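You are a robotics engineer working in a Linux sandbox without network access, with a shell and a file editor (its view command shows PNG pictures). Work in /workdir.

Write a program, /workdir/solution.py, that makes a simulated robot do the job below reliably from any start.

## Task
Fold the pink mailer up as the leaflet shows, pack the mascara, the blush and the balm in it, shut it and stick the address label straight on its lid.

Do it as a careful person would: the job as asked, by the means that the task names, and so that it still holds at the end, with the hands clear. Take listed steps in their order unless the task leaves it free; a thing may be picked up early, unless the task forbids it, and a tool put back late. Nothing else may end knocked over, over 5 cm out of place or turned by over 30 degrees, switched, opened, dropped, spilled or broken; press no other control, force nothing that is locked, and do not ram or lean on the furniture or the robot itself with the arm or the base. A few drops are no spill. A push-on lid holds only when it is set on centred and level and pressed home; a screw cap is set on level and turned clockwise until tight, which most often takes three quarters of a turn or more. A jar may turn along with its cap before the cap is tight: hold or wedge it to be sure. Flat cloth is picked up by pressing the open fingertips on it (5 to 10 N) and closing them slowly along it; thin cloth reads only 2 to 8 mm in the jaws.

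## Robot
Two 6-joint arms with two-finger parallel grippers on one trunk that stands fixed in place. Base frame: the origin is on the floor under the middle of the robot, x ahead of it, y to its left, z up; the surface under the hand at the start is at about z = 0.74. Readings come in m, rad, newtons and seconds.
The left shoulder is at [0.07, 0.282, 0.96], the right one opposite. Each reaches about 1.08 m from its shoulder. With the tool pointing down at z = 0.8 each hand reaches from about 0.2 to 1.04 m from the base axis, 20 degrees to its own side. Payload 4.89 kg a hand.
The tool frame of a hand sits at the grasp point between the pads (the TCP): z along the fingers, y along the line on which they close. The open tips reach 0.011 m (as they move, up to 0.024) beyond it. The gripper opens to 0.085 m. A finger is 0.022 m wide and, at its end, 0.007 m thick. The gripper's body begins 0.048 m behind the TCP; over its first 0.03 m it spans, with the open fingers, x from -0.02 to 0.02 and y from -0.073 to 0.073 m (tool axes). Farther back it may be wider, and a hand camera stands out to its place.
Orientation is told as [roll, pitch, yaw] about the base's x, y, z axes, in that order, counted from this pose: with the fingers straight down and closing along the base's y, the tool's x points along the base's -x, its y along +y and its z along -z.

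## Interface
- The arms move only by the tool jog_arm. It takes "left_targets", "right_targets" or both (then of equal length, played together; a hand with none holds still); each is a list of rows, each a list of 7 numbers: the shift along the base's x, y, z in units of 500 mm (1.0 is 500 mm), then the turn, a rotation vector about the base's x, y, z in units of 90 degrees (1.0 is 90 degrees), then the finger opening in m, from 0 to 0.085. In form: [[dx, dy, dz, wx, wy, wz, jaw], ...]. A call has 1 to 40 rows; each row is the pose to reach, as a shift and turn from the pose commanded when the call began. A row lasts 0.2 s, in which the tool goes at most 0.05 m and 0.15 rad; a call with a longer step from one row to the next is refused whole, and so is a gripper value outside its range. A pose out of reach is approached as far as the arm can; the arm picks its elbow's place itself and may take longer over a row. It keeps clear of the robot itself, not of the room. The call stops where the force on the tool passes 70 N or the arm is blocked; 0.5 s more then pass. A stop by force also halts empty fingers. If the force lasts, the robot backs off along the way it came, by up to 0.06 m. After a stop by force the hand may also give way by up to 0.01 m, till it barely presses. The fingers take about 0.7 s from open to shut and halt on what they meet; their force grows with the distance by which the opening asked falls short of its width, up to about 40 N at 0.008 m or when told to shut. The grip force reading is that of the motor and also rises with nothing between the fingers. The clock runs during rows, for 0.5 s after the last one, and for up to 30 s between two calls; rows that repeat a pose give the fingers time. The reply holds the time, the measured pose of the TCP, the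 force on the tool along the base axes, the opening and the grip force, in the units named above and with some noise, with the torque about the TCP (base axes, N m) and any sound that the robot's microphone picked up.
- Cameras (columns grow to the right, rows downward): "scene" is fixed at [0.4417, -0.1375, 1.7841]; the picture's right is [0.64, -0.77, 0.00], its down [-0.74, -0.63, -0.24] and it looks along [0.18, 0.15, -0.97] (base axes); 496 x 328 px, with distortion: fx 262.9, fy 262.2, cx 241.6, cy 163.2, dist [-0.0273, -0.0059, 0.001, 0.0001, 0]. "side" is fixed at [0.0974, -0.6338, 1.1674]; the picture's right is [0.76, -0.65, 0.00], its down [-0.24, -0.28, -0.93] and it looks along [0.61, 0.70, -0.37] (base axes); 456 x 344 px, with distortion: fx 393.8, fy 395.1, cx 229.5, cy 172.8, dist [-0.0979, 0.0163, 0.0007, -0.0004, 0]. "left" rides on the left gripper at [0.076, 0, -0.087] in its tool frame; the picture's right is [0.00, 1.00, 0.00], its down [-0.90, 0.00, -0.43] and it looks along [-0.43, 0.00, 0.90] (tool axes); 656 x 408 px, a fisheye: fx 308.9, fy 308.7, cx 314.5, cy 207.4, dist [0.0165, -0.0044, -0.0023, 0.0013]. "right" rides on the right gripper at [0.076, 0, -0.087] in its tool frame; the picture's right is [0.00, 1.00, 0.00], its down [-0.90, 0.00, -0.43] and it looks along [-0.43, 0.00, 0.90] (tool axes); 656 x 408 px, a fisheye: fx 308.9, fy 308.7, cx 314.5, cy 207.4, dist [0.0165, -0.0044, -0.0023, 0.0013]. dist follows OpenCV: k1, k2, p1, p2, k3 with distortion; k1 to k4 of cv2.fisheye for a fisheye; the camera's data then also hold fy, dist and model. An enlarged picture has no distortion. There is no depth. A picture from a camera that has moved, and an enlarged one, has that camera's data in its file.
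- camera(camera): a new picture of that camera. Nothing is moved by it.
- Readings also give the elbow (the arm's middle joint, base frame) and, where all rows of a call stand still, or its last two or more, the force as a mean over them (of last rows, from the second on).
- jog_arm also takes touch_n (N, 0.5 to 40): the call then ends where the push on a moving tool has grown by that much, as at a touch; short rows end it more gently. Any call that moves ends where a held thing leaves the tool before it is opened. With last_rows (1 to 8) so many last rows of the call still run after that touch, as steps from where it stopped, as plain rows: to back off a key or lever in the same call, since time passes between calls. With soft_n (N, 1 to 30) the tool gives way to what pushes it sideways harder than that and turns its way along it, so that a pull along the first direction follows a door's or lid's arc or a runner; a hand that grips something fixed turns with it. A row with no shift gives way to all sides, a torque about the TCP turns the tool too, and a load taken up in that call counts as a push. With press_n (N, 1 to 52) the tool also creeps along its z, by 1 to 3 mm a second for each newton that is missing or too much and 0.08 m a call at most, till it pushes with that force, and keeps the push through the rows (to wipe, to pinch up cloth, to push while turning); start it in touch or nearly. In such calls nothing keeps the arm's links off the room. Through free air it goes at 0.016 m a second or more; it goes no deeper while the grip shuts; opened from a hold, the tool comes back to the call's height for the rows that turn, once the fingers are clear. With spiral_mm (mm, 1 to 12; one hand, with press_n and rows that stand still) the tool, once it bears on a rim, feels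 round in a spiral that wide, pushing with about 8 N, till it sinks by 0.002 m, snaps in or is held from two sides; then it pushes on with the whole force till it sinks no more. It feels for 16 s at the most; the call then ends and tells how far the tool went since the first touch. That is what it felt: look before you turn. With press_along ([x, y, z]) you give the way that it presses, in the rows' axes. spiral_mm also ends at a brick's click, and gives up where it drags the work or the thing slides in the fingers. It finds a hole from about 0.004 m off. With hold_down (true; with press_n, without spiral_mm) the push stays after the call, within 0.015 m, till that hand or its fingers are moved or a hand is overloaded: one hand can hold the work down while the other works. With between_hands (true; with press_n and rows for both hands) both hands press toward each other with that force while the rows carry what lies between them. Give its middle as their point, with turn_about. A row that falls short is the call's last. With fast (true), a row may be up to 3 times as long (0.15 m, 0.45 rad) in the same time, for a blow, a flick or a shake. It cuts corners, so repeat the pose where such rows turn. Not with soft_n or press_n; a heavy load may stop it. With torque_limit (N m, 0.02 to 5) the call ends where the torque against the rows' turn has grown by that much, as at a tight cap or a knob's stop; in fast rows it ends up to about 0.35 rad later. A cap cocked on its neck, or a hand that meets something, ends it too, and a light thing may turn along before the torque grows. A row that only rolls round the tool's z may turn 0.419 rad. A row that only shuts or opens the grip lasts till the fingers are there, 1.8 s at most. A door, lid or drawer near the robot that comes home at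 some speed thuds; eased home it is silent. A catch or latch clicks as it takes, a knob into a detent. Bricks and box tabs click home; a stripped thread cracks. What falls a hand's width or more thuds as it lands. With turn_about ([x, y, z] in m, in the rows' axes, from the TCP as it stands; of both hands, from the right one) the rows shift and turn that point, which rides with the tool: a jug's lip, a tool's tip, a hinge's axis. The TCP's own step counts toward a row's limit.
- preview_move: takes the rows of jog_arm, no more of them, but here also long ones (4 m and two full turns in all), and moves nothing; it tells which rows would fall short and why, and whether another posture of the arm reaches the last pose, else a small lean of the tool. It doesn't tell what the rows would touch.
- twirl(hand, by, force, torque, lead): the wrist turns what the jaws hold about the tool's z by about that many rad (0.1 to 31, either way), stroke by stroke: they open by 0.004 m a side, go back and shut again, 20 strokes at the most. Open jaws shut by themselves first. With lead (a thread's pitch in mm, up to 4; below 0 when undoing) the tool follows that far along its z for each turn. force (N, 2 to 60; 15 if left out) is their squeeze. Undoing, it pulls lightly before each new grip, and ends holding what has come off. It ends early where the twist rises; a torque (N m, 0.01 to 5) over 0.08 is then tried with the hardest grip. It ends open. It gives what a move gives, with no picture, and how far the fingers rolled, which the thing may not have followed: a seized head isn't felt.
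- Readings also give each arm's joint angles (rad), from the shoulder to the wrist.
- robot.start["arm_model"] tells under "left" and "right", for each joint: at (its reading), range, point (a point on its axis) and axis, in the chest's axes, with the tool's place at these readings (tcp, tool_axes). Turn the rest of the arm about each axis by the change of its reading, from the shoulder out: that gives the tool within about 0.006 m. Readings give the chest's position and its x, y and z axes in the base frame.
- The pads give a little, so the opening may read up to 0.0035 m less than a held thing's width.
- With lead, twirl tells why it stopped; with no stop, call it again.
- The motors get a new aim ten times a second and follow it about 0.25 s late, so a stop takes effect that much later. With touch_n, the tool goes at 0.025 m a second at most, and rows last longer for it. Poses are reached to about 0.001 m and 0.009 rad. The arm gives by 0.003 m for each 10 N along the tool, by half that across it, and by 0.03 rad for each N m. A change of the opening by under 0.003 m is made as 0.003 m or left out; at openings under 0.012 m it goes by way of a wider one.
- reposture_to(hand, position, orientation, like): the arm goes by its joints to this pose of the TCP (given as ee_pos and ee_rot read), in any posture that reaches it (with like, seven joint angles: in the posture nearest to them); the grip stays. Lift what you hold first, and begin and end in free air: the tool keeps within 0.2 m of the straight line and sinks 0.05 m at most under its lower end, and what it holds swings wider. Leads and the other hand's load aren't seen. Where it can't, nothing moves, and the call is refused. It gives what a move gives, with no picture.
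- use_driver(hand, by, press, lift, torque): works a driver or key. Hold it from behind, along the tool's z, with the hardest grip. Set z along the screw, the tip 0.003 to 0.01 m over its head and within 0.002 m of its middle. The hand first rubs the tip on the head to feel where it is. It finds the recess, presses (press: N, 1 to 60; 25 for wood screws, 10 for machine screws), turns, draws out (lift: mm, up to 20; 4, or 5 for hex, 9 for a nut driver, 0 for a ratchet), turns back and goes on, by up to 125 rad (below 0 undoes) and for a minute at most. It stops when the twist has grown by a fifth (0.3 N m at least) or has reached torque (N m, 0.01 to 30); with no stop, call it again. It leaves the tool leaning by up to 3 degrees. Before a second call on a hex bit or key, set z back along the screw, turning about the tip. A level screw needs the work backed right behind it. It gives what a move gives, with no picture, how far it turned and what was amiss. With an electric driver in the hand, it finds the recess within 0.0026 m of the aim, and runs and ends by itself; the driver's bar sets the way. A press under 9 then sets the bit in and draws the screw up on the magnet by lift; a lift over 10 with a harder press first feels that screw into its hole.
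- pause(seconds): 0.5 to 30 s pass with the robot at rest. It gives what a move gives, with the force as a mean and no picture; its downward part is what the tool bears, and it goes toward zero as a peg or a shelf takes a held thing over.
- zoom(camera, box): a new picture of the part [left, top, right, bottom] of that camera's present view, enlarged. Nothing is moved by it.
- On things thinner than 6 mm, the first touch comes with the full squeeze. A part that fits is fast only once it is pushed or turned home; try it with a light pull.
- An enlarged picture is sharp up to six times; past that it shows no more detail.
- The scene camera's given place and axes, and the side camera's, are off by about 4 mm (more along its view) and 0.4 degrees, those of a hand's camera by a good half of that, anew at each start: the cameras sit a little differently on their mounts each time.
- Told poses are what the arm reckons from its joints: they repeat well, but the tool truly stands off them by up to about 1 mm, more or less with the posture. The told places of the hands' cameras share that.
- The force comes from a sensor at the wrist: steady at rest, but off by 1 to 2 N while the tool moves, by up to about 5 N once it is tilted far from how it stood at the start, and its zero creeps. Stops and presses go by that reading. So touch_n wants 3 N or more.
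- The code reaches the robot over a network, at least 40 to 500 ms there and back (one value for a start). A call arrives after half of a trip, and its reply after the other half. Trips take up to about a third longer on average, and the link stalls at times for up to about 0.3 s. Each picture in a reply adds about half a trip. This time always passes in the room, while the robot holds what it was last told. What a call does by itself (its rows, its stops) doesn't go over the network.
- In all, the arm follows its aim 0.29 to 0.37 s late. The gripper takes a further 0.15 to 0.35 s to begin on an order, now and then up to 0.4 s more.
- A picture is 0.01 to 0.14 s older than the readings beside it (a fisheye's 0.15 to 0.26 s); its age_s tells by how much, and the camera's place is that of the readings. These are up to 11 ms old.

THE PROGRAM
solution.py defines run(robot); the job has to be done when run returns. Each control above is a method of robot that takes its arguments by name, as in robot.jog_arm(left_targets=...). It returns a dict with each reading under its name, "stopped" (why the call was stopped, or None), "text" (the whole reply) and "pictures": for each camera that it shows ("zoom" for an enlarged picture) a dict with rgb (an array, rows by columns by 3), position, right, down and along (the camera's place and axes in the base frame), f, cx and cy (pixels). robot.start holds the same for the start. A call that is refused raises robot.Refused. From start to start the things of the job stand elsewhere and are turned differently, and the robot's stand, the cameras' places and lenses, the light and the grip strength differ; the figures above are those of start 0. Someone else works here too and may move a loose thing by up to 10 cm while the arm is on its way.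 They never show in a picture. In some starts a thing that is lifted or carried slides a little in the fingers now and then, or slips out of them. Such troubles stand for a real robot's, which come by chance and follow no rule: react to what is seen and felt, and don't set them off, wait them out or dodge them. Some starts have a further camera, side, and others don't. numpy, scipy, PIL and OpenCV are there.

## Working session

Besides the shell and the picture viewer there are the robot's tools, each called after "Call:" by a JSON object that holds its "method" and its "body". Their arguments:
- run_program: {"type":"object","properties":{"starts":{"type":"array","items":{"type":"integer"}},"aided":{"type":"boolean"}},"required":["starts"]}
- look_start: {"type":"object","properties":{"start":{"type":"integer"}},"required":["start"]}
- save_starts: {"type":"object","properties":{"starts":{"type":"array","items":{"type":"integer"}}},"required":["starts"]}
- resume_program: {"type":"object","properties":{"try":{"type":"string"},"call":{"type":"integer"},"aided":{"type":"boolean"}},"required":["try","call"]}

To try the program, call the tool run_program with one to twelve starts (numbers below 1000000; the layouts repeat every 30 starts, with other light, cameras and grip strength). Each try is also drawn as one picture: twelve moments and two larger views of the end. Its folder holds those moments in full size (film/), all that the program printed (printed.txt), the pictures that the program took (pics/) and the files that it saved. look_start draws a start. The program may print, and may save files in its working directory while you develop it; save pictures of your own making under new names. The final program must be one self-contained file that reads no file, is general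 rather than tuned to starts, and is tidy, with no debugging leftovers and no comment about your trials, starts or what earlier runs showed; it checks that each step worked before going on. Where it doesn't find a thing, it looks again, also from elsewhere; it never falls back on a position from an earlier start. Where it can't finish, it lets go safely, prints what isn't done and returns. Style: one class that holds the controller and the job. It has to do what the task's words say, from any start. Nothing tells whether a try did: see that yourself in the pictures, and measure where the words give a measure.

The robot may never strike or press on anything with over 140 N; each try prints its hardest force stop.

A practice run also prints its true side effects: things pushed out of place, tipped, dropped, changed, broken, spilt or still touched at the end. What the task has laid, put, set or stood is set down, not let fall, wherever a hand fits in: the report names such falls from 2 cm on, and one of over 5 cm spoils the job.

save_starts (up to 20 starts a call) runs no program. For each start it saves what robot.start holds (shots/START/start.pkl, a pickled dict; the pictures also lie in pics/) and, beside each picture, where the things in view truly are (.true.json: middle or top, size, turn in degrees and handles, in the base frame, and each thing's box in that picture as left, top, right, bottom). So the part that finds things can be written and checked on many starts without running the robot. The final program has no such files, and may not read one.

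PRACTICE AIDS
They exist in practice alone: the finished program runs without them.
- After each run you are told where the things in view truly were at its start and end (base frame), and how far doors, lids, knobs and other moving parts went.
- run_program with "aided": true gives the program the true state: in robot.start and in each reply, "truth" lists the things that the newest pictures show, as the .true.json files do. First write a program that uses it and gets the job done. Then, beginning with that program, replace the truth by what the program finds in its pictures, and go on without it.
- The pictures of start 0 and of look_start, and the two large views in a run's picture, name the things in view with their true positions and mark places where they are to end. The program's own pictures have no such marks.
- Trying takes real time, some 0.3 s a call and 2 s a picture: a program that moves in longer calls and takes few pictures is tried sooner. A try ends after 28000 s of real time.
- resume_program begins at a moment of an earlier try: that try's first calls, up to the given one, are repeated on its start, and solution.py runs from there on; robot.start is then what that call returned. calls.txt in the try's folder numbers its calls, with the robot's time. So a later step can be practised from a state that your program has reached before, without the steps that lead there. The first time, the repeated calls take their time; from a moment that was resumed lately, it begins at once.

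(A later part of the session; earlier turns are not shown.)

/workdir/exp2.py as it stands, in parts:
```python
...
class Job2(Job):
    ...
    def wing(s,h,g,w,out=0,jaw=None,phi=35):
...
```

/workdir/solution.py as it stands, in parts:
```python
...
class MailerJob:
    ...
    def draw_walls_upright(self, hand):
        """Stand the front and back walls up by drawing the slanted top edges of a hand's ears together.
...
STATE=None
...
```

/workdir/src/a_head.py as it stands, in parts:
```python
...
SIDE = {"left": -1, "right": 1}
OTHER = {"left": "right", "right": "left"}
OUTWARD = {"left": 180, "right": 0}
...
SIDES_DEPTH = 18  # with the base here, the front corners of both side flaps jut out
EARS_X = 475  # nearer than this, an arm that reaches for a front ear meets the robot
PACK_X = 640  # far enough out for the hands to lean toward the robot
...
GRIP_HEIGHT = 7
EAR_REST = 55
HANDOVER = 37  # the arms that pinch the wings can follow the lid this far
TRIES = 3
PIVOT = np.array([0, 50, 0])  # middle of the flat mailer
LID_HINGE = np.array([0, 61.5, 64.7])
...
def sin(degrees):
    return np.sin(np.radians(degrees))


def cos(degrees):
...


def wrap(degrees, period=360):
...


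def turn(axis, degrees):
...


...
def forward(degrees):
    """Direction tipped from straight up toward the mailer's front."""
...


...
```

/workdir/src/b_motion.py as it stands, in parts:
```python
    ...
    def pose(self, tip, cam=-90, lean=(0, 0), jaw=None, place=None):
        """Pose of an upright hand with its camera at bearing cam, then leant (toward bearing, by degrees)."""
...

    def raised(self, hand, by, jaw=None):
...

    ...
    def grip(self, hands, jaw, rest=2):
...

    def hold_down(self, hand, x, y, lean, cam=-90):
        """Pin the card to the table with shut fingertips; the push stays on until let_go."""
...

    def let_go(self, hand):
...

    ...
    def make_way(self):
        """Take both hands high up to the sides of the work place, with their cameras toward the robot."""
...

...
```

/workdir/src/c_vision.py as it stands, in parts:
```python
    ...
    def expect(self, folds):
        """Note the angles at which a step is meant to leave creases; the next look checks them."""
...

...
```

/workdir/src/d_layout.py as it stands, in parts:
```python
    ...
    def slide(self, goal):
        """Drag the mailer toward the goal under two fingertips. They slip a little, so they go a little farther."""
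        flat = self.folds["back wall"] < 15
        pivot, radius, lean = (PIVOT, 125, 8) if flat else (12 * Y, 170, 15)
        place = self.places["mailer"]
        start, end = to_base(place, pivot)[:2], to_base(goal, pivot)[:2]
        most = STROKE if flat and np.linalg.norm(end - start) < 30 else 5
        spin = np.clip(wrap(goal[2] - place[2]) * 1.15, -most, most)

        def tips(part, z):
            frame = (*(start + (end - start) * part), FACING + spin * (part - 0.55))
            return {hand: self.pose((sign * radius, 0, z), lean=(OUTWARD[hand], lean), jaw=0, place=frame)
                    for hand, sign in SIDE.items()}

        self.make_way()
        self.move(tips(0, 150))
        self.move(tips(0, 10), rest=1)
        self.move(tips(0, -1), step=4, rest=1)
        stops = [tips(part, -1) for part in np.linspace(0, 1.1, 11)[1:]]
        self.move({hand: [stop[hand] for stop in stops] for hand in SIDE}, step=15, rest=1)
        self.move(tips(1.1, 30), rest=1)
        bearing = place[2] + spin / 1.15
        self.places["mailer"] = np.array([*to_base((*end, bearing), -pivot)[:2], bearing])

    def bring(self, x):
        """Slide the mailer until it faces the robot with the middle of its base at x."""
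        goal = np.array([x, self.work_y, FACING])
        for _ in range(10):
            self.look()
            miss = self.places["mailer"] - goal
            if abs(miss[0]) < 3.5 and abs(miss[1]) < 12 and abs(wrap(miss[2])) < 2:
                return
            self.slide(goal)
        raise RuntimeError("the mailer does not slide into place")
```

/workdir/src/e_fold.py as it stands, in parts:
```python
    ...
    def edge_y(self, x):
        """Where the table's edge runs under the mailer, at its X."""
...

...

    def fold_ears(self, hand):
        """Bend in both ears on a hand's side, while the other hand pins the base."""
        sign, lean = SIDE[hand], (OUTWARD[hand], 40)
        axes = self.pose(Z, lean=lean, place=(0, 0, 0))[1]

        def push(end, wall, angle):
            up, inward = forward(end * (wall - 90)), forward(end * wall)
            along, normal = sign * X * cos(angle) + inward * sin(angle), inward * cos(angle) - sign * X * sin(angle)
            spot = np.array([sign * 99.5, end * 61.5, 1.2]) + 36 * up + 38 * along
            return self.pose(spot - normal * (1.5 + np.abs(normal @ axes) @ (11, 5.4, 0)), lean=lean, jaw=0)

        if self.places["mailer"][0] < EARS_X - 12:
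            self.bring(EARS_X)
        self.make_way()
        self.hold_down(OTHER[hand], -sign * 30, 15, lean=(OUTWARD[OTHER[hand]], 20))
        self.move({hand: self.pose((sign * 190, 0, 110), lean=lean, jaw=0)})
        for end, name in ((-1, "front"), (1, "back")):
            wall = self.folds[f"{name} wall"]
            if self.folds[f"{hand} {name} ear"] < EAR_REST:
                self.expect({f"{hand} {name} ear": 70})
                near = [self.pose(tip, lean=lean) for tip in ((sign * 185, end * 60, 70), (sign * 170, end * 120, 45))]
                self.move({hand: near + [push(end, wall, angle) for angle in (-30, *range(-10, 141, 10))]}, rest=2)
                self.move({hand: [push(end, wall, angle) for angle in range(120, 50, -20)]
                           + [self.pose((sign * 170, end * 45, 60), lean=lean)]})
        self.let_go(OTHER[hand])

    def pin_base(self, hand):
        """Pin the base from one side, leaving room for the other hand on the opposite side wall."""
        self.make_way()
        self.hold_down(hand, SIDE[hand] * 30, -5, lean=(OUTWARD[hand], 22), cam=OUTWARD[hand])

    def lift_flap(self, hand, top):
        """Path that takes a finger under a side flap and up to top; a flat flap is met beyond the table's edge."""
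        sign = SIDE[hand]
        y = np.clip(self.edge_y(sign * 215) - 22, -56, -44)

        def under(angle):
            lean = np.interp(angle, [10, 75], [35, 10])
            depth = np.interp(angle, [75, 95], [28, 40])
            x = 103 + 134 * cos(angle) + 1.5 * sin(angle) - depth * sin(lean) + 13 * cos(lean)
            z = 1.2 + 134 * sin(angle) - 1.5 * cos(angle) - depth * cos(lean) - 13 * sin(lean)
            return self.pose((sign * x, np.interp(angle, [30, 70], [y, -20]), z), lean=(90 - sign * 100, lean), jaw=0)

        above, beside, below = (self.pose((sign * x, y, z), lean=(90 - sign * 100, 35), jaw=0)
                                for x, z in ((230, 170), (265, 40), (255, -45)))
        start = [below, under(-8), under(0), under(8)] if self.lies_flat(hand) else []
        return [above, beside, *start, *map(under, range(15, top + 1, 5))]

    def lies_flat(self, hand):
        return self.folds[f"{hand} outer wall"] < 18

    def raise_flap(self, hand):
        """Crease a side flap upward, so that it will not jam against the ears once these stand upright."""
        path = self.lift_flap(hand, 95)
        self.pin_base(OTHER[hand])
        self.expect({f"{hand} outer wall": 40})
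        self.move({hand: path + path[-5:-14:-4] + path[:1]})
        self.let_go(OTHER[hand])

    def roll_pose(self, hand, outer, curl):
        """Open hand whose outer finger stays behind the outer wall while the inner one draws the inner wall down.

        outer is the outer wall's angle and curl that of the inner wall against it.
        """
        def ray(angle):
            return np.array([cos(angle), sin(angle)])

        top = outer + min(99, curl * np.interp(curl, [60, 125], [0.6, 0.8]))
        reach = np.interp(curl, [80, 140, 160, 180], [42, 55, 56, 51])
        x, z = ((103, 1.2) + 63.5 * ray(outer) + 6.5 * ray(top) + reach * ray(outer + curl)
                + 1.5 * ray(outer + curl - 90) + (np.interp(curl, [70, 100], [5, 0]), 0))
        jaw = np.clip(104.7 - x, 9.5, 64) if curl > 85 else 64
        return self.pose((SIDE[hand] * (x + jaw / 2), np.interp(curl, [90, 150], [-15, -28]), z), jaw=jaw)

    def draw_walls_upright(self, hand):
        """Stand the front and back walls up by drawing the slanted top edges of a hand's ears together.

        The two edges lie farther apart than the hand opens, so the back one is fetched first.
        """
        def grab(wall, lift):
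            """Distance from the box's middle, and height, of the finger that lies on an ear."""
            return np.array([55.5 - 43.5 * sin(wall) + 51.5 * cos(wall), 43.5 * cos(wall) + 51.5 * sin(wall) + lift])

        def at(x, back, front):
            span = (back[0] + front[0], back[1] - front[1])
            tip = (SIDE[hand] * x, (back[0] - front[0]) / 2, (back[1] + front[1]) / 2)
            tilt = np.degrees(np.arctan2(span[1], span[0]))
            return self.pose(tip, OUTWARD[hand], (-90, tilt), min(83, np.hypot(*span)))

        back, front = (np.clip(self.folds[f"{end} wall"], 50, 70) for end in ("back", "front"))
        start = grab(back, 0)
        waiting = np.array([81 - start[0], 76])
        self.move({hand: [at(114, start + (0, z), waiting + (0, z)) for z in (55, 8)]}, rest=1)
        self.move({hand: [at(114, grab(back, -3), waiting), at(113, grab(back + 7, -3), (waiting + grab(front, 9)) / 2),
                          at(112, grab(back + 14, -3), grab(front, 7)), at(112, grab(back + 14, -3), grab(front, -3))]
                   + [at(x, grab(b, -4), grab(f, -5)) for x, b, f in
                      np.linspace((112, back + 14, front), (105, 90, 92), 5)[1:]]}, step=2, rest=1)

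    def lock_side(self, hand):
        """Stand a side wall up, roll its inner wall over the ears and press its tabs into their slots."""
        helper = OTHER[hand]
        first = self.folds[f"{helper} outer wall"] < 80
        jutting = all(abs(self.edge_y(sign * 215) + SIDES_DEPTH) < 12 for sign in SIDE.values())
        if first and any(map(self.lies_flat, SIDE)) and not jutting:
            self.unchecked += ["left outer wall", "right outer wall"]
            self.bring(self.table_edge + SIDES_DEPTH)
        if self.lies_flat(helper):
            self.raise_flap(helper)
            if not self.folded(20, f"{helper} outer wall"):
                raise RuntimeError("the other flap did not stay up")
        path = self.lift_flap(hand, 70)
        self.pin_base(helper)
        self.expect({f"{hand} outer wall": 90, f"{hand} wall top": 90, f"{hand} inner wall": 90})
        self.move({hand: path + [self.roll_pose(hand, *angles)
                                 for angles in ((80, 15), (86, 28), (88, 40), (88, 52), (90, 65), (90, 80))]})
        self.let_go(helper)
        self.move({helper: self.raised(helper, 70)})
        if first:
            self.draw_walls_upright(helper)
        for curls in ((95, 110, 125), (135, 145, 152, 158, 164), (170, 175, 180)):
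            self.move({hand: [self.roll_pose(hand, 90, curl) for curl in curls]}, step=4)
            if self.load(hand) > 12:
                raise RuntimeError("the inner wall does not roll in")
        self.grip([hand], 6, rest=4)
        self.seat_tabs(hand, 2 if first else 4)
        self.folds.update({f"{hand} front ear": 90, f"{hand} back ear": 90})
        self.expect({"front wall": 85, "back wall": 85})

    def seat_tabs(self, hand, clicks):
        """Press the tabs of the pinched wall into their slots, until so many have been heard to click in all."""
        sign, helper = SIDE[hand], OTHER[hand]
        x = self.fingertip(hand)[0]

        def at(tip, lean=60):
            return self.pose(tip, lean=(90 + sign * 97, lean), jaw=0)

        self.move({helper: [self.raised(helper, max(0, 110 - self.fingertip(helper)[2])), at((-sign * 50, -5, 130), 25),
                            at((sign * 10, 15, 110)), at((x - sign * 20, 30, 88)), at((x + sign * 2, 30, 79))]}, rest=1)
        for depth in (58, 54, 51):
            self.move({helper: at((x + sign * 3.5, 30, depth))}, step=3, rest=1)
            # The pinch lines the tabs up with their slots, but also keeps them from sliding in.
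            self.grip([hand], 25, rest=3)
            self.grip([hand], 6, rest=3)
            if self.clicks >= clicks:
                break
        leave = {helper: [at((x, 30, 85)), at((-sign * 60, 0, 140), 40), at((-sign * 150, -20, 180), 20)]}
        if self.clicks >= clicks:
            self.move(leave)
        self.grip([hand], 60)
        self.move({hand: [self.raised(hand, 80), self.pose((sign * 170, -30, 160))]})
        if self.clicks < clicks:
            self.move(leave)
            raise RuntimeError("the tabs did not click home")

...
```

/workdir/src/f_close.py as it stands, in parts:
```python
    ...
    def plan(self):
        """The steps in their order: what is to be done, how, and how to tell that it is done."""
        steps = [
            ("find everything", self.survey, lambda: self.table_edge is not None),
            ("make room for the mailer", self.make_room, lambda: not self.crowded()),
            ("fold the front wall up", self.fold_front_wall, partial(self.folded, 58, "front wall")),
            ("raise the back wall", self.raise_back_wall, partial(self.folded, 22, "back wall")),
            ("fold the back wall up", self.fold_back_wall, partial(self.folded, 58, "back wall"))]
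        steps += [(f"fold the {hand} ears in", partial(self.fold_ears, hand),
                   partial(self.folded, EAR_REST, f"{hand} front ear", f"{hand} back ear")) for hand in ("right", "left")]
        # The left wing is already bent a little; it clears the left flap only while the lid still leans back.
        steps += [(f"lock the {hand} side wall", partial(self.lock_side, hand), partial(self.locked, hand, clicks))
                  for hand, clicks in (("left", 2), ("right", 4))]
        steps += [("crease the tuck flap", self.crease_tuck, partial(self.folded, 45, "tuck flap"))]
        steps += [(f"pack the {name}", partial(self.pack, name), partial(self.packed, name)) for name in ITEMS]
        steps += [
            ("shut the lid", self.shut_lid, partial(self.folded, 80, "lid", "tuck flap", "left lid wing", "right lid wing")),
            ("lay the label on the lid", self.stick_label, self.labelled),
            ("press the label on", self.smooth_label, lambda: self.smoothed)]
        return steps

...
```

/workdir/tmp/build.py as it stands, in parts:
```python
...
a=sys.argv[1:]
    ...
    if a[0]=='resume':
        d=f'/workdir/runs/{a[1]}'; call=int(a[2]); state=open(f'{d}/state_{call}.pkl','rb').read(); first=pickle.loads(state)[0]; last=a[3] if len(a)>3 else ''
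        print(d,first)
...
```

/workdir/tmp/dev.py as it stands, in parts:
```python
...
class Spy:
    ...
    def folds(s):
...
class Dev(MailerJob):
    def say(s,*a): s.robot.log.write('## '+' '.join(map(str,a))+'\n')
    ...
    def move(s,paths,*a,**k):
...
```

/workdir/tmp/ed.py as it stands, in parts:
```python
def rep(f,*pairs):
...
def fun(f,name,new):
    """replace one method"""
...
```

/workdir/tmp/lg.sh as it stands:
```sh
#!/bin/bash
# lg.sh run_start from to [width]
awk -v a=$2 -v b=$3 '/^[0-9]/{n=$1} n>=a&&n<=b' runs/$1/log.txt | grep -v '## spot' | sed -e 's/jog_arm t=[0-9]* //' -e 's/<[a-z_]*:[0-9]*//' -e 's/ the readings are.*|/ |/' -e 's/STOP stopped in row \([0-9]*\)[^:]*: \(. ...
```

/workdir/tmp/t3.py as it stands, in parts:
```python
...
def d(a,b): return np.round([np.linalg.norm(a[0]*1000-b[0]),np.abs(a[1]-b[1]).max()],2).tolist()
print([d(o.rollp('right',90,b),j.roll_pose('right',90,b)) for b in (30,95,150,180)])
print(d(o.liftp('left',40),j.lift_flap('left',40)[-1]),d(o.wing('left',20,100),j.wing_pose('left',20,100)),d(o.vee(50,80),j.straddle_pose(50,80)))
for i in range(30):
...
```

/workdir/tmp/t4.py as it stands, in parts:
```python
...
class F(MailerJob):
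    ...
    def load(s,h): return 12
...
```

```bash
cd /workdir
cat > tmp/p.py <<'E'
import sys; sys.path.insert(0,'tmp')
from ed import *
rep('e','''            return self.pose((sign * x, np.interp(angle, [30, 70], [y, -20]), z), lean=(90 - sign * 100, lean), jaw=0)

        above, beside, below = (self.pose((sign * x, y, z), lean=(90 - sign * 100, 35), jaw=0)''',
'''            part = np.interp(angle, [30, 70], [0, 1])
            return self.pose((sign * x, y + part * (-20 - y), z), lean=(OUTWARD[hand] - sign * 10 * part, lean), jaw=0)

        above, beside, below = (self.pose((sign * x, y, z), lean=(OUTWARD[hand], 35), jaw=0)''')
fun('e','fold_ears','''
    def fold_ears(self, hand):
        """Bend in both ears on a hand's side, while the other hand pins the base."""
        sign = SIDE[hand]

        def at(tip, end):
            # At the back ear the hand also leans forward, away from the lid's wing.
            return self.pose(tip, lean=(OUTWARD[hand] - sign * 15 * (end > 0), 40), jaw=0)

        def push(end, wall, angle):
            up, inward = forward(end * (wall - 90)), forward(end * wall)
            along, normal = sign * X * cos(angle) + inward * sin(angle), inward * cos(angle) - sign * X * sin(angle)
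            spot = np.array([sign * 99.5, end * 61.5, 1.2]) + 36 * up + 38 * along
            pad = np.abs(turn(Z, self.places["mailer"][2]) @ normal @ at(spot, end)[1]) @ (11, 5.4, 0)
            return at(spot - normal * (1.5 + pad), end)

        if self.places["mailer"][0] < EARS_X - 12:
            self.bring(EARS_X)
        self.make_way()
        self.hold_down(OTHER[hand], -sign * 30, 15, lean=(OUTWARD[OTHER[hand]], 20))
        self.move({hand: at((sign * 190, 0, 110), 0)})
        for end, name in ((-1, "front"), (1, "back")):
            wall = self.folds[f"{name} wall"]
            if self.folds[f"{hand} {name} ear"] < EAR_REST:
                self.expect({f"{hand} {name} ear": 70})
                near = [at((sign * x, end * y, z), end) for x, y, z in ((185, 60, 70), (170, 120, 45))]
                self.move({hand: near + [push(end, wall, angle) for angle in (-30, *range(-10, 141, 10))]}, rest=2)
                self.move({hand: [push(end, wall, angle) for angle in range(120, 50, -20)]
                           + [at((sign * 170, end * 45, 60), end)]})
        self.let_go(OTHER[hand])
''')
s=open('tmp/t3.py').read().split('\n'); open('tmp/t3.py','w').write('\n'.join(l for l in s if not l.startswith(('old=','o=old','def d(','print(['  ,'print(d('))))
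E
python3 tmp/p.py; python3 tmp/t3.py | sed -e 's/edge //;s/wall //' | grep '|'; python3 tmp/build.py resume 058_start13 132 "lock the right"; awk 'NR>=130&&NR<=136' runs/058_start13/calls.txt | cut -c1-80;  tmp/lg.sh 058_start13 129 133 60
```

```text
1 447 590 y20 gap 88 | balm [738, -245]->[687, -290] 21
2 397 642 y60 gap 20 | blush [529, 327]->[527, 380] 16
4 397 694 y20 gap 105 | blush [799, 233]->[787, 260] 5
5 397 608 y30 gap 20 | balm [458, -151]->[467, -280] 23
6 497 584 y30 gap 62 | mascara [878, 266]->[877, 290] 15 | balm [716, -193]->[837, -220] 15
7 397 638 y20 gap 83 | balm [851, -101]->[797, -230] 16
8 497 600 y20 gap 14 | balm [664, -390]->[617, -390] 19 | mascara [761, 312]->[767, 330] 17
9 397 570 y20 gap 125 | mascara [715, 202]->[737, 280] 15
10 397 560 y20 gap 114 | mascara [818, 243]->[797, 280] 15
11 497 638 y20 gap 30 | mascara [744, 316]->[867, 380] 19
12 447 646 y30 gap 57 | balm [639, -183]->[707, -220] 18
13 397 752 y50 gap 68 | balm [487, -218]->[467, -360] 15
14 497 598 y20 gap 26 | balm [866, -134]->[637, -300] 19
15 397 640 y20 gap 37 | balm [601, -296]->[567, -280] 17 | blush [793, 190]->[797, 270] 15
16 447 646 y20 gap 29 | blush [521, 284]->[517, 330] 15 | balm [532, -201]->[527, -280] 22
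17 397 698 y40 gap 73 | balm [580, -165]->[487, -260] 16
18 497 596 y50 gap 21 | balm [567, -229]->[567, -260] 22
19 447 640 y80 gap 65 | mascara [752, 288]->[737, 360] 22 | blush [836, 269]->[847, 430] 115
20 497 840 y40 gap 26 | balm [652, -186]->[647, -280] 22 | mascara [571, 256]->[567, 370] 22
22 497 608 y20 gap 82 | balm [666, -162]->[597, -300] 22
23 397 576 y30 gap 35 | blush [553, 312]->[557, 330] 16
25 397 598 y20 gap 15 | blush [465, 253]->[467, 330] 15
26 447 582 y20 gap 69 | blush [554, 237]->[517, 330] 15
28 397 594 y20 gap 41 | balm [482, -326]->[467, -290] 15
29 447 640 y20 gap 3 | mascara [613, 328]->[617, 350] 15 | blush [798, 270]->[797, 290] 16 | balm [628, -225]->[617, -270] 17
/workdir/runs/058_start13 lock the left side wall
130 297.1 s jog_arm
131 297.3 s camera
132 297.6 s camera
133 301.6 s jog_arm
134 303.9 s jog_arm
135 305.7 s jog_arm
136 307.3 s jog_arm
129 rise:270 L[-170,46,271] F[1,0,0] w0.0 R[30,15,267] F[0,0
130 view_mailer:490 L[-115,52,290] F[0,0,0] w85.1 R[115,48,2
## look share 0.87 at [477.5, 51.4, -89.1] err -0.5,-0.6,-0.
## STEP lock the left side wall call 132
133 make_way:276 L[-238,27,303] F[1,0,0] w85.1 R[242,19,303]
```

Call:
{"method": "resume_program", "body": {"try": "058_start13", "call": 132, "aided": true}}

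```text
start 13: the program ran to its end; ended at 543 s after 91 calls; force stops 0; side effects: none; picture: runs/060_start13/film.png
truly, at the start (base frame, m): pink mailer middle [0.546, 0.097, 0.741], turned -108.0 degrees; mascara middle [0.74, 0.313, 0.749], turned 124.0 degrees; pink mailer inside top [0.55, 0.096, 0.743], turned -108.0 degrees; blush middle [0.475, 0.353, 0.748], turned 41.0 degrees; balm middle [0.487, -0.218, 0.748], turned -38.0 degrees; address label middle [0.58, -0.31, 0.815], turned -70.0 degrees; pink mailer left inner wall middle [0.61, 0.291, 0.741], turned to 0.0 degrees (shut 90.0, open 0.0); pink mailer left wall top middle [0.599, 0.258, 0.741], turned to 0.0 degrees (shut 90.0, open 0.0); pink mailer left outer wall middle [0.588, 0.225, 0.741], turned to 0.0 degrees (shut 90.0, open 0.0); label feeder middle [0.613, -0.298, 0.777], turned -70.0 degrees; pink mailer left back ear middle [0.673, 0.19, 0.741], turned to 0.0 degrees (shut 90.0, open 0.0); pink mailer right inner wall middle [0.483, -0.097, 0.741], turned to 0.0 degrees (shut 90.0, open 0.0); pink mailer right wall top middle [0.494, -0.065, 0.741], turned to 0.0 degrees (shut 90.0, open 0.0); pink mailer right back ear middle [0.594, -0.053, 0.741], turned to 0.0 degrees (shut 90.0, open 0.0); pink mailer right outer wall middle [0.504, -0.031, 0.741], turned to 0.0 degrees (shut 90.0, open 0.0); pink mailer left front ear middle [0.499, 0.247, 0.741], turned to -0.0 degrees (shut 90.0, open 0.0)
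truly, at the end (base frame, m): pink mailer middle [0.413, 0.023, 0.741], turned -91.0 degrees; mascara middle [0.74, 0.313, 0.749], turned 124.0 degrees; pink mailer inside top [0.417, 0.023, 0.743], turned -91.0 degrees; blush middle [0.475, 0.353, 0.748], turned 41.0 degrees; balm middle [0.47, -0.23, 0.748], turned -38.0 degrees; address label middle [0.58, -0.31, 0.815], turned -70.0 degrees; pink mailer tuck flap middle [0.562, 0.022, 0.934], turned to 1.1 degrees (shut 90.0, open 0.0); pink mailer left lid wing middle [0.515, 0.133, 0.86], turned to 35.2 degrees (shut 90.0, open 0.0); pink mailer right lid wing middle [0.525, -0.093, 0.854], turned to -0.3 degrees (shut 90.0, open 0.0); pink mailer lid middle [0.526, 0.022, 0.854], turned to -0.9 degrees (shut 90.0, open 0.0); pink mailer left inner wall middle [0.415, 0.144, 0.805], turned to 69.9 degrees (shut 90.0, open 0.0); pink mailer left wall top middle [0.415, 0.172, 0.789], turned to 42.2 degrees (shut 90.0, open 0.0); pink mailer right back ear middle [0.462, -0.087, 0.78], turned to 69.7 degrees (shut 90.0, open 0.0); pink mailer left back ear middle [0.464, 0.13, 0.78], turned to 74.9 degrees (shut 90.0, open 0.0); pink mailer left front ear middle [0.367, 0.132, 0.779], turned to 73.4 degrees (shut 90.0, open 0.0); pink mailer right front ear middle [0.365, -0.085, 0.779], turned to 70.6 degrees (shut 90.0, open 0.0)
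truly, parts that move: pink mailer left inner wall turns from 90 (shut) to 0 (open) degrees: 0 at the start, 0 to 122.4 on the way, 69.9 at the end; pink mailer left wall top turns from 90 (shut) to 0 (open) degrees: 0 at the start, -0.1 to 74.9 on the way, 42.2 at the end; pink mailer left outer wall turns from 90 (shut) to 0 (open) degrees: 0 at the start, 0 to 101.8 on the way, 44.2 at the end; pink mailer left back ear turns from 90 (shut) to 0 (open) degrees: 0 at the start, -0.9 to 140.2 on the way, 74.9 at the end; pink mailer right inner wall turns from 90 (shut) to 0 (open) degrees: 0 at the start, 0 to 1.4 on the way, 1 at the end; pink mailer right wall top turns from 90 (shut) to 0 (open) degrees: 0 at the start, -0.1 to 1.3 on the way, 0.9 at the end; pink mailer right back ear turns from 90 (shut) to 0 (open) degrees: 0 at the start, -1 to 135 on the way, 69.7 at the end; pink mailer right outer wall turns from 90 (shut) to 0 (open) degrees: 0 at the start, 0 to 40 on the way, 11.6 at the end
Could not lock the left side wall: the tabs did not click home
Could not lock the left side wall: the inner wall does not roll in
Could not lock the left side wall: the inner wall does not roll in
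Giving up (no success in 3 tries). Not done: lock the left side wall; lock the right side wall
calls 223 t=542 real 348s M413,23,-91 Fwall=70 Bwall=67 LFear=73 LBear=75 LLwing=35 LOwall=44 LWtop=42 LIwall=70 RFear=71 RBear=70 ROwall=12
```

```bash
cd /workdir && tmp/lg.sh 060_start13 155 176 175 | sed -e 's/draw_walls_upright/dwu/; s/lock_side/ls/; s/seat_tabs/st/'; ls runs/060_start13/pics | head -30 | tr '\n' ' '
```

```text
156 make_way:276 L[-240,77,303] F[0,0,0] w85.1 R[240,82,303] F[0,-1,0] w85.1 | M421,51,-91 Fw59 Bw56 LFe73 LBe73 LLg46 RFe71 RBe70 ROw40
157 hold_down:256 R[30,-5,10] F[0,0,0] w0.0 | M421,51,-91 Fw59 Bw56 LFe73 LBe73 LLg46 RFe71 RBe70 ROw40
158 hold_down:257 R[30,-5,7] F[2,-6,25] w0.0 | M421,51,-91 Fw59 Bw56 LFe73 LBe73 LLg46 RFe71 RBe70 ROw40
159 ls:916 L[-91,-15,80] F[0,0,7] w65.2 R[30,-4,7] F[3,-4,26] w0.0 | M421,51,-91 Fw59 Bw56 LFe114 LBe111 LLg46 LOw102 LWt19 LIw41 RFe70 RBe70 ROw40
160 let_go:262 L[-91,-15,79] F[0,-1,5] w64.8 R[30,-5,42] F[0,0,-1] w0.0 | M421,51,-91 Fw59 Bw55 LFe112 LBe111 LLg46 LOw101 LWt20 LIw43 RFe70 RBe70 ROw40
161 ls:919 L[-91,-15,78] F[-1,0,4] w64.4 R[30,-5,112] F[0,0,0] w0.0 | M421,51,-91 Fw59 Bw56 LFe112 LBe111 LLg46 LOw101 LWt21 LIw43 RFe70 RBe70 ROw40
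162 dwu:895 L[-92,-15,78] F[-1,0,3] w64.4 R[114,8,80] F[0,-1,1] w82.1 | M421,51,-91 Fw59 Bw56 LFe112 LBe111 LLg46 LOw101 LWt22 LIw43 RFe70 RBe70 ROw40
163 dwu:896 R[104,2,51] F[1,-2,10] w22.9 | M421,51,-91 Fw59 Bw56 LLg33 LWt29 LIw44 RFe71 RBe80 ROw29
164 ls:923 L[-79,-22,36] F[0,0,3] w52.4 R[104,1,51] F[1,-2,10] w22.9 | M420,50,-90 Fw59 Bw56 LLg33 LWt33 LIw96 RFe71 RBe81 ROw29
165 ls:923 L[-90,-26,15] F[5,3,10] w31.1 R[104,1,50] F[-1,-2,8] w22.9 | M420,52,-90 Fw59 Bw56 LLg33 LWt40 LIw115 RFe71 RBe79 ROw29
166 ls:923 L[-101,-27,14] F[-1,1,3] w20.9 R[104,1,50] F[-1,-1,8] w22.9 | M419,57,-90 Fw59 Bw56 LLg33 LWt49 LIw118 RFe68 RBe75 ROw20
167 grip:251 L[-102,-28,13] F[-5,0,4] w11.2 R[105,2,50] F[2,1,7] w22.9 | M418,54,-90 Fw59 Bw56 LLg33 LWt55 LIw122 RFe70 RBe77 ROw23
168 st:939 R[-104,30,79] F[1,-2,0] w0.0 | M420,52,-90 Fw82 Bw87 lid=-6 LLg39 LWt60 LIw120 RFe70 RBe77 ROw23
169 st:942 L[-100,-28,13] F[-1,3,0] w9.5 R[-105,30,71] F[1,-3,32] w0.0 | M420,52,-90 Fw83 Bw84 LLg39 LWt65 LIw115 RFe70 RBe77 ROw23
170 grip:251 L[-100,-28,13] F[1,0,0] w24.8 R[-105,29,70] F[1,-3,30] w0.0 | M420,52,-90 Fw83 Bw83 LLg39 LWt71 LIw100 RFe70 RBe77 ROw23
171 grip:251 L[-101,-28,13] F[-3,0,2] w10.8 R[-105,30,70] F[0,-2,31] w0.0 | M418,53,-90 Fw83 Bw83 LLg39 LWt70 LIw109 RFe70 RBe77 ROw23
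172 st:942 L[-101,-28,13] F[-3,1,2] w10.8 R[-105,30,70] F[-1,-2,40] w0.0 | M418,53,-90 Fw83 Bw83 LLg39 LWt70 LIw109 RFe70 RBe77 ROw23
173 grip:251 L[-99,-28,13] F[1,0,1] w24.8 R[-105,30,70] F[-1,-2,40] w0.0 | M418,53,-90 Fw83 Bw83 LLg39 LWt70 LIw109 RFe70 RBe77 ROw23
174 grip:251 L[-101,-28,13] F[-2,0,1] w10.4 R[-105,30,70] F[-1,-2,40] w0.0 | M418,53,-90 Fw83 Bw83 LLg39 LWt70 LIw109 RFe70 RBe77 ROw23
175 st:942 R[-105,30,70] F[1,-3,48] w0.0 | M418,52,-90 Fw83 Bw83 LLg39 LWt70 LIw109 RFe70 RBe77 ROw23
176 grip:251 L[-100,-28,13] F[0,0,0] w24.8 R[-105,30,70] F[1,-3,48] w0.0 | M418,52,-90 Fw83 Bw83 LLg39 LWt70 LIw109 RFe70 RBe77 ROw23
165_right.json 165_right.png 167_left.json 167_left.png 168_right.json 168_right.png 178_left.json 178_left.png 179_right.json 179_right.png 190_left.json 190_left.png 191_right.json 191_right.png 226_left.json 226_left.png 227_right.json 227_right.png 246_left.json 246_left.png 247_right.json 247_right.png 266_left.json 266_left.png 267_right.json 267_right.png 
```

```bash
cd /workdir && ls runs/058_start13/pics/000*png; sed -n 26,32p runs/060_start13/calls.txt; grep -c . runs/060_start13/calls.txt; awk '$1>=158&&$1<=163' runs/060_start13/calls.txt; ls runs/060_start13/state*
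cat > tmp/x.py <<'E'
"""x.py RUN STATECALL CALL exp.py : build an experiment that starts at CALL with the state saved at STATECALL"""
import sys,glob
run,sc,call,exp=sys.argv[1:5]
src=''.join(open(f).read() for f in sorted(glob.glob('/workdir/src/*.py')))
state=open(f'/workdir/runs/{run}/state_{sc}.pkl','rb').read()
src+=f"\nSTATE={state!r}\nFIRST=''\nLAST=''\nCALL0={call}\n"+open('/workdir/tmp/dev.py').read()+'''
def run(robot):
    spy=Spy(robot); j=spy.job=Dev(spy); st=pickle.loads(STATE)[1]
    for k in('aim','jaw'): st.pop(k)
    vars(j).update(st)
    def see(*cams):
        for c in cams: spy.camera(camera=c)
        j.say('see',spy.n,spy.folds())
    try: exp(j,see)
    except Exception: traceback.print_exc(); print(traceback.format_exc()[-600:])
'''+open(exp).read()
compile(src,'s','exec'); open('/workdir/solution.py','w').write(src)
E
cat > tmp/e1.py <<'E'
def exp(j,see):
    j.places['mailer']=np.array([420.4,50.7,-90.5]); j.folds.update({'front wall':58,'back wall':56}); j.jaw.update(left=64,right=0)
    mv=j.move
    def move(paths,**k):
        p=paths['right']
        for q in p:
            mv({'right':q},**k); see('right','scene')
    j.move=move; j.draw_walls_upright('right'); see('left')
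E
python3 tmp/x.py 058_start13 132 161 tmp/e1.py
```

```text
runs/058_start13/pics/000_left.png
runs/058_start13/pics/000_right.png
runs/058_start13/pics/000_scene.png
runs/058_start13/pics/000_side.png
26 43.4 s camera
27 43.6 s camera
28 47.3 s jog_arm
29 49.4 s jog_arm
30 51.2 s jog_arm
31 52.8 s jog_arm
32 55.8 s jog_arm
223
158 361.3 s jog_arm
159 368.9 s jog_arm
160 370.2 s jog_arm
161 371.5 s jog_arm
162 373.7 s jog_arm
163 380.4 s jog_arm
runs/060_start13/state_135.pkl
runs/060_start13/state_187.pkl
runs/060_start13/state_205.pkl
```

Call:
{"method": "resume_program", "body": {"try": "060_start13", "call": 161, "aided": true}}

```text
start 13: the program ran to its end; ended at 393 s after 31 calls; force stops 0; side effects: gv box right front ear is still touched; gv box right back ear is still touched; gv box left inner is still touched; picture: runs/061_start13/film.png
truly, at the start (base frame, m): pink mailer middle [0.546, 0.097, 0.741], turned -108.0 degrees; mascara middle [0.74, 0.313, 0.749], turned 124.0 degrees; pink mailer inside top [0.55, 0.096, 0.743], turned -108.0 degrees; blush middle [0.475, 0.353, 0.748], turned 41.0 degrees; balm middle [0.487, -0.218, 0.748], turned -38.0 degrees; address label middle [0.58, -0.31, 0.815], turned -70.0 degrees; pink mailer left inner wall middle [0.61, 0.291, 0.741], turned to 0.0 degrees (shut 90.0, open 0.0); pink mailer left wall top middle [0.599, 0.258, 0.741], turned to 0.0 degrees (shut 90.0, open 0.0); pink mailer left outer wall middle [0.588, 0.225, 0.741], turned to 0.0 degrees (shut 90.0, open 0.0); label feeder middle [0.613, -0.298, 0.777], turned -70.0 degrees; pink mailer left back ear middle [0.673, 0.19, 0.741], turned to 0.0 degrees (shut 90.0, open 0.0); pink mailer right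 inner wall middle [0.483, -0.097, 0.741], turned to 0.0 degrees (shut 90.0, open 0.0); pink mailer right wall top middle [0.494, -0.065, 0.741], turned to 0.0 degrees (shut 90.0, open 0.0); pink mailer right back ear middle [0.594, -0.053, 0.741], turned to 0.0 degrees (shut 90.0, open 0.0); pink mailer right outer wall middle [0.504, -0.031, 0.741], turned to 0.0 degrees (shut 90.0, open 0.0); pink mailer left front ear middle [0.499, 0.247, 0.741], turned to -0.0 degrees (shut 90.0, open 0.0)
truly, at the end (base frame, m): pink mailer middle [0.421, 0.051, 0.741], turned -91.0 degrees; mascara middle [0.74, 0.313, 0.749], turned 124.0 degrees; pink mailer inside top [0.425, 0.05, 0.743], turned -91.0 degrees; blush middle [0.475, 0.353, 0.748], turned 41.0 degrees; balm middle [0.47, -0.23, 0.748], turned -38.0 degrees; address label middle [0.58, -0.31, 0.815], turned -70.0 degrees; pink mailer left inner wall middle [0.422, 0.12, 0.82], turned to 42.8 degrees (shut 90.0, open 0.0); pink mailer left wall top middle [0.422, 0.152, 0.808], turned to 29.6 degrees (shut 90.0, open 0.0); pink mailer right front ear middle [0.385, -0.055, 0.772], turned to 76.9 degrees (shut 90.0, open 0.0); pink mailer right back ear middle [0.457, -0.056, 0.774], turned to 77.6 degrees (shut 90.0, open 0.0); pink mailer left outer wall middle [0.422, 0.154, 0.773], turned to 90.4 degrees (shut 90.0, open 0.0); pink mailer left front ear middle [0.388, 0.151, 0.772], turned to 90.0 degrees (shut 90.0, open 0.0); pink mailer right outer wall middle [0.419, -0.084, 0.747], turned to 10.5 degrees (shut 90.0, open 0.0); pink mailer left lid wing middle [0.479, 0.16, 0.866], turned to 39.5 degrees (shut 90.0, open 0.0); pink mailer left back ear middle [0.458, 0.15, 0.774], turned to 90.0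 degrees (shut 90.0, open 0.0); pink mailer right wall top middle [0.419, -0.118, 0.754], turned to 1.0 degrees (shut 90.0, open 0.0)
truly, parts that move: pink mailer left inner wall turns from 90 (shut) to 0 (open) degrees: 0 at the start, 0 to 43 on the way, 42.8 at the end; pink mailer left wall top turns from 90 (shut) to 0 (open) degrees: 0 at the start, -0.1 to 29.6 on the way, 29.6 at the end; pink mailer left outer wall turns from 90 (shut) to 0 (open) degrees: 0 at the start, 0 to 101.8 on the way, 90.4 at the end; pink mailer left back ear turns from 90 (shut) to 0 (open) degrees: 0 at the start, 0 to 114.3 on the way, 90 at the end; pink mailer right inner wall turns from 90 (shut) to 0 (open) degrees: 0 at the start, 0 to 1.4 on the way, 1.3 at the end; pink mailer right wall top turns from 90 (shut) to 0 (open) degrees: 0 at the start, -0.1 to 1.3 on the way, 1 at the end; pink mailer right back ear turns from 90 (shut) to 0 (open) degrees: 0 at the start, 0 to 77.6 on the way, 77.6 at the end; pink mailer right outer wall turns from 90 (shut) to 0 (open) degrees: 0 at the start, 0 to 40 on the way, 10.5 at the end
```

```bash
cd /workdir && tmp/lg.sh 061_start13 0 999 150 | sed -e 's/M[0-9]*,[0-9]*,-[0-9]* //; s/|.*//' | paste - - | cut -c1-200; python3 tmp/m.py 61 'pics/*_right.png' 3 440 '[1:]' 2>/dev/null || python3 tmp/m.py 61 'pics/*_right.png' 3 440 '1:'
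```

```text
162 draw_walls_upright:895 L[-92,-14,78] F[-1,0,3] w64.4 R[114,8,127] F[-1,-1,1] w82.1 	## see 164 LFe112 LBe111 LOw101 LWt22 LIw43 RFe70 RBe70 ROw40
165 draw_walls_upright:895 L[-92,-15,78] F[-1,0,3] w64.4 R[114,8,80] F[0,-1,1] w82.1 	## see 167 LFe112 LBe112 LOw101 LWt22 LIw43 RFe70 RBe70 ROw40
168 draw_walls_upright:896 R[114,9,73] F[0,0,6] w83.2 	## see 170 LFe113 LBe113 LOw101 LWt23 LIw42 RFe70 RBe70 ROw40
171 draw_walls_upright:896 L[-92,-15,78] F[-1,0,3] w64.4 R[113,2,72] F[0,0,5] w83.2 	## see 173 LFe110 LBe114 LOw100 LWt24 LIw42 RFe70 RBe70 ROw40
174 draw_walls_upright:896 L[-92,-15,78] F[-1,0,3] w64.8 R[111,-6,69] F[0,0,5] w81.2 	## see 176 LFe106 LBe114 LOw97 LWt26 LIw43 RFe70 RBe72 ROw40
177 draw_walls_upright:896 R[112,-6,65] F[1,-1,7] w79.6 	## see 179 LFe106 LBe112 LOw96 LWt27 LIw43 RFe71 RBe72 ROw40
180 draw_walls_upright:896 R[110,-3,61] F[1,-1,7] w64.8 	## see 182 LFe101 LBe105 LOw93 LWt28 LIw43 RFe72 RBe73 ROw40
183 draw_walls_upright:896 R[109,-1,57] F[1,-1,8] w48.8 	## see 185 LFe97 LBe98 LWt29 LIw43 RFe74 RBe75 ROw36
186 draw_walls_upright:896 R[107,0,55] F[2,-1,10] w37.3 	## see 188 LLg42 LWt30 LIw43 RFe76 RBe77 ROw26
189 draw_walls_upright:896 R[105,2,51] F[2,-1,12] w23.2 	## see 191 LLg40 LWt30 LIw43 RFe77 RBe78 ROw10
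## see 192 LLg40 LWt30 LIw43 RFe77 RBe78 ROw10	
runs/061_start13 9
```

View /workdir/tmp/a.png

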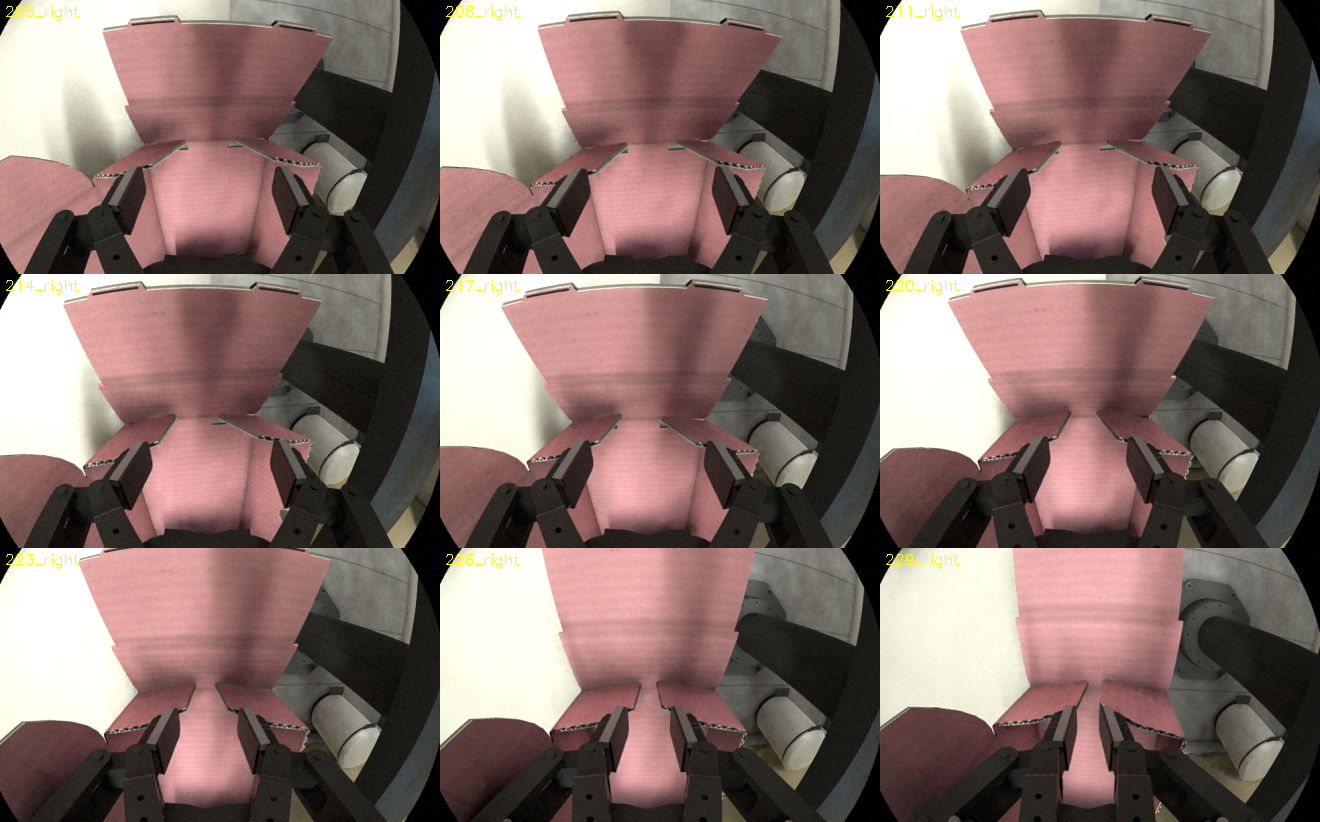

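```bash
cd /workdir
cat > tmp/p.py <<'E'
import sys; sys.path.insert(0,'tmp')
from ed import *
rep('a','''EARS_X = 475''','''LOCK_DEPTH = 85  # with the base here, the box cannot tip over the table's edge
EARS_X = 475''')
rep('e','''        back, front = (np.clip(self.folds[f"{end} wall"], 50, 70) for end in ("back", "front"))
        start = grab(back, 0)
        waiting = np.array([81 - start[0], 76])
        self.move({hand: [at(114, start + (0, z), waiting + (0, z)) for z in (55, 8)]}, rest=1)
        self.move({hand: [at(114, grab(back, -3), waiting), at(113, grab(back + 7, -3), (waiting + grab(front, 9)) / 2),
                          at(112, grab(back + 14, -3), grab(front, 7)), at(112, grab(back + 14, -3), grab(front, -3))]
                   + [at(x, grab(b, -4), grab(f, -5)) for x, b, f in
                      np.linspace((112, back + 14, front), (105, 90, 92), 5)[1:]]}, step=2, rest=1)
''','''        back, front = (np.clip(self.folds[f"{end} wall"], 50, 70) for end in ("back", "front"))
        x = 103 + 45 * cos(np.mean([self.folds[f"{hand} {end} ear"] for end in ("back", "front")]))
        waiting = np.array([81 - grab(back, 0)[0], 76])
        fetch = [at(x, grab(back, -3), waiting), at(x, grab(back + 7, -3), (waiting + grab(front, 9)) / 2),
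                 at(x, grab(back + 14, -3), grab(front, 7)), at(x, grab(back + 14, -3), grab(front, -3))]
        # The ears are also drawn inward, or they would press the side flap down.
        squeeze = [at(x - inward, grab(b, -4), grab(f, -5)) for inward, b, f in
                   np.linspace((0, back + 14, front), (18, 87, 89), 5)[1:]]
        self.move({hand: [at(x, grab(back, z), waiting + (0, z)) for z in (55, 8)]}, rest=1)
        self.move({hand: fetch + squeeze}, step=2, rest=1)
''',
'''        start = [below, under(-8), under(0), under(8)] if self.lies_flat(hand) else []
        return [above, beside, *start, *map(under, range(15, top + 1, 5))]

    def lies_flat(self, hand):
        return self.folds[f"{hand} outer wall"] < 18
''','''        rest = self.folds[f"{hand} outer wall"]
        if rest < FLAP_REST:
            return [above, beside, below, *map(under, (-8, 0, 8, *range(15, top + 1, 5)))]
        return [above, beside, *map(under, np.linspace(np.clip(rest - 12, 15, 40), top, 11))]
''',
'''        path = self.lift_flap(hand, 95)
''','''        if abs(self.edge_y(SIDE[hand] * 215) + SIDES_DEPTH) > 12:
            self.bring(self.table_edge + SIDES_DEPTH)
        path = self.lift_flap(hand, 95)
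''',
'''        return self.pose((SIDE[hand] * (x + jaw / 2), np.interp(curl, [90, 150], [-15, -28]), z), jaw=jaw)
''','''        return self.pose((SIDE[hand] * (x + jaw / 2), 20, z + 11 * sin(ROLL_LEAN)), lean=(-90, ROLL_LEAN), jaw=jaw)
''')
rep('a','EAR_REST = 55\n','EAR_REST = 55\nFLAP_REST = 18\nROLL_LEAN = 30  # leant so far, a hand that pinches a side wall reaches its top with the palm\n')
fun('e','lock_side','''
    def lock_side(self, hand):
        """Stand a side wall up, roll its inner wall over the ears and press its tabs into their slots."""
        helper = OTHER[hand]
        first = self.folds[f"{helper} outer wall"] < 80
        if first and self.edge_y(0) > 15 - LOCK_DEPTH:
            self.bring(self.table_edge + LOCK_DEPTH, slack=3)
        path = self.lift_flap(hand, 70)
        self.pin_base(helper)
        self.expect({f"{hand} outer wall": 90, f"{hand} wall top": 90, f"{hand} inner wall": 90})
        self.move({hand: path + [self.roll_pose(hand, *angles)
                                 for angles in ((80, 15), (86, 28), (88, 40), (88, 52), (90, 65), (90, 80))]})
        self.let_go(helper)
        self.move({helper: self.raised(helper, 70)})
        if first:
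            self.draw_walls_upright(helper)
        for curls in ((95, 110, 125), (135, 145, 152, 158, 164), (170, 175, 180)):
            self.move({hand: [self.roll_pose(hand, 90, curl) for curl in curls]}, step=4)
            if self.load(hand) > 14 and curls[-1] < 180:
                raise RuntimeError("the inner wall does not roll in")
        self.seat_tabs(hand, 2 if first else 4)
        self.folds.update({f"{hand} front ear": 90, f"{hand} back ear": 90})
        self.expect({"front wall": 85, "back wall": 85})
''')
fun('e','seat_tabs','''
    def seat_tabs(self, hand, clicks):
        """Pinch the doubled wall and press on it with the palm, until so many tabs have clicked home in all."""
        def at(z, jaw):
            return self.pose((SIDE[hand] * 99.8, 20, z), lean=(-90, ROLL_LEAN), jaw=jaw)

        self.grip([hand], 6, rest=4)
        for depth in (8, 4, 1):
            self.move({hand: at(depth, 6)}, step=3, rest=2)
            # The pinch lines the tabs up with their slots, but also keeps them from sliding in.
            self.grip([hand], 14, rest=3)
            if self.clicks >= clicks:
                break
            self.grip([hand], 6, rest=3)
        self.move({hand: at(22, 14)}, rest=1)
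        self.grip([hand], 50)
        self.move({hand: [at(100, 50), self.pose((SIDE[hand] * 170, -30, 160))]})
        self.let_go(OTHER[hand])
        if self.clicks < clicks:
            raise RuntimeError("the tabs did not click home")
''')
rep('d','''        pivot, radius, lean = (PIVOT, 125, 8) if flat else (12 * Y, 170, 15)
''','''        pivot, radius, lean = (PIVOT, 125, 8) if flat else (12 * Y, 170, 15)
        if max(self.folds[f"{hand} outer wall"] for hand in SIDE) > FLAP_REST:
            pivot, radius, lean = 5 * Y, 52, 20
''','''    def bring(self, x):''','''    def bring(self, x, slack=1):''',
'''            miss = self.places["mailer"] - goal
            if abs(miss[0]) < 3.5 and abs(miss[1]) < 12 and abs(wrap(miss[2])) < 2:
''','''            miss = self.places["mailer"] - goal
            if np.all(np.abs([*miss[:2], wrap(miss[2])]) < slack * np.array([3.5, 12, 2])):
''')
rep('f','''        # The left wing''','''        steps += [(f"raise the {hand} flap", partial(self.raise_flap, hand),
                   partial(self.folded, FLAP_REST + 8, f"{hand} outer wall")) for hand in SIDE]
        # The left wing''')
E
python3 tmp/p.py; python3 - <<'E'
import re
s=open('/workdir/tmp/build.py').read()
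s=s.replace("first=pickle.loads(state)[0]; last=a[3] if len(a)>3 else ''","first=a[4] if len(a)>4 else pickle.loads(state)[0]; last=a[3] if len(a)>3 else ''")
open('/workdir/tmp/build.py','w').write(s)
E
python3 tmp/build.py resume 058_start13 132 "lock the right" "raise the left flap"
```

```text
/workdir/runs/058_start13 raise the left flap
```

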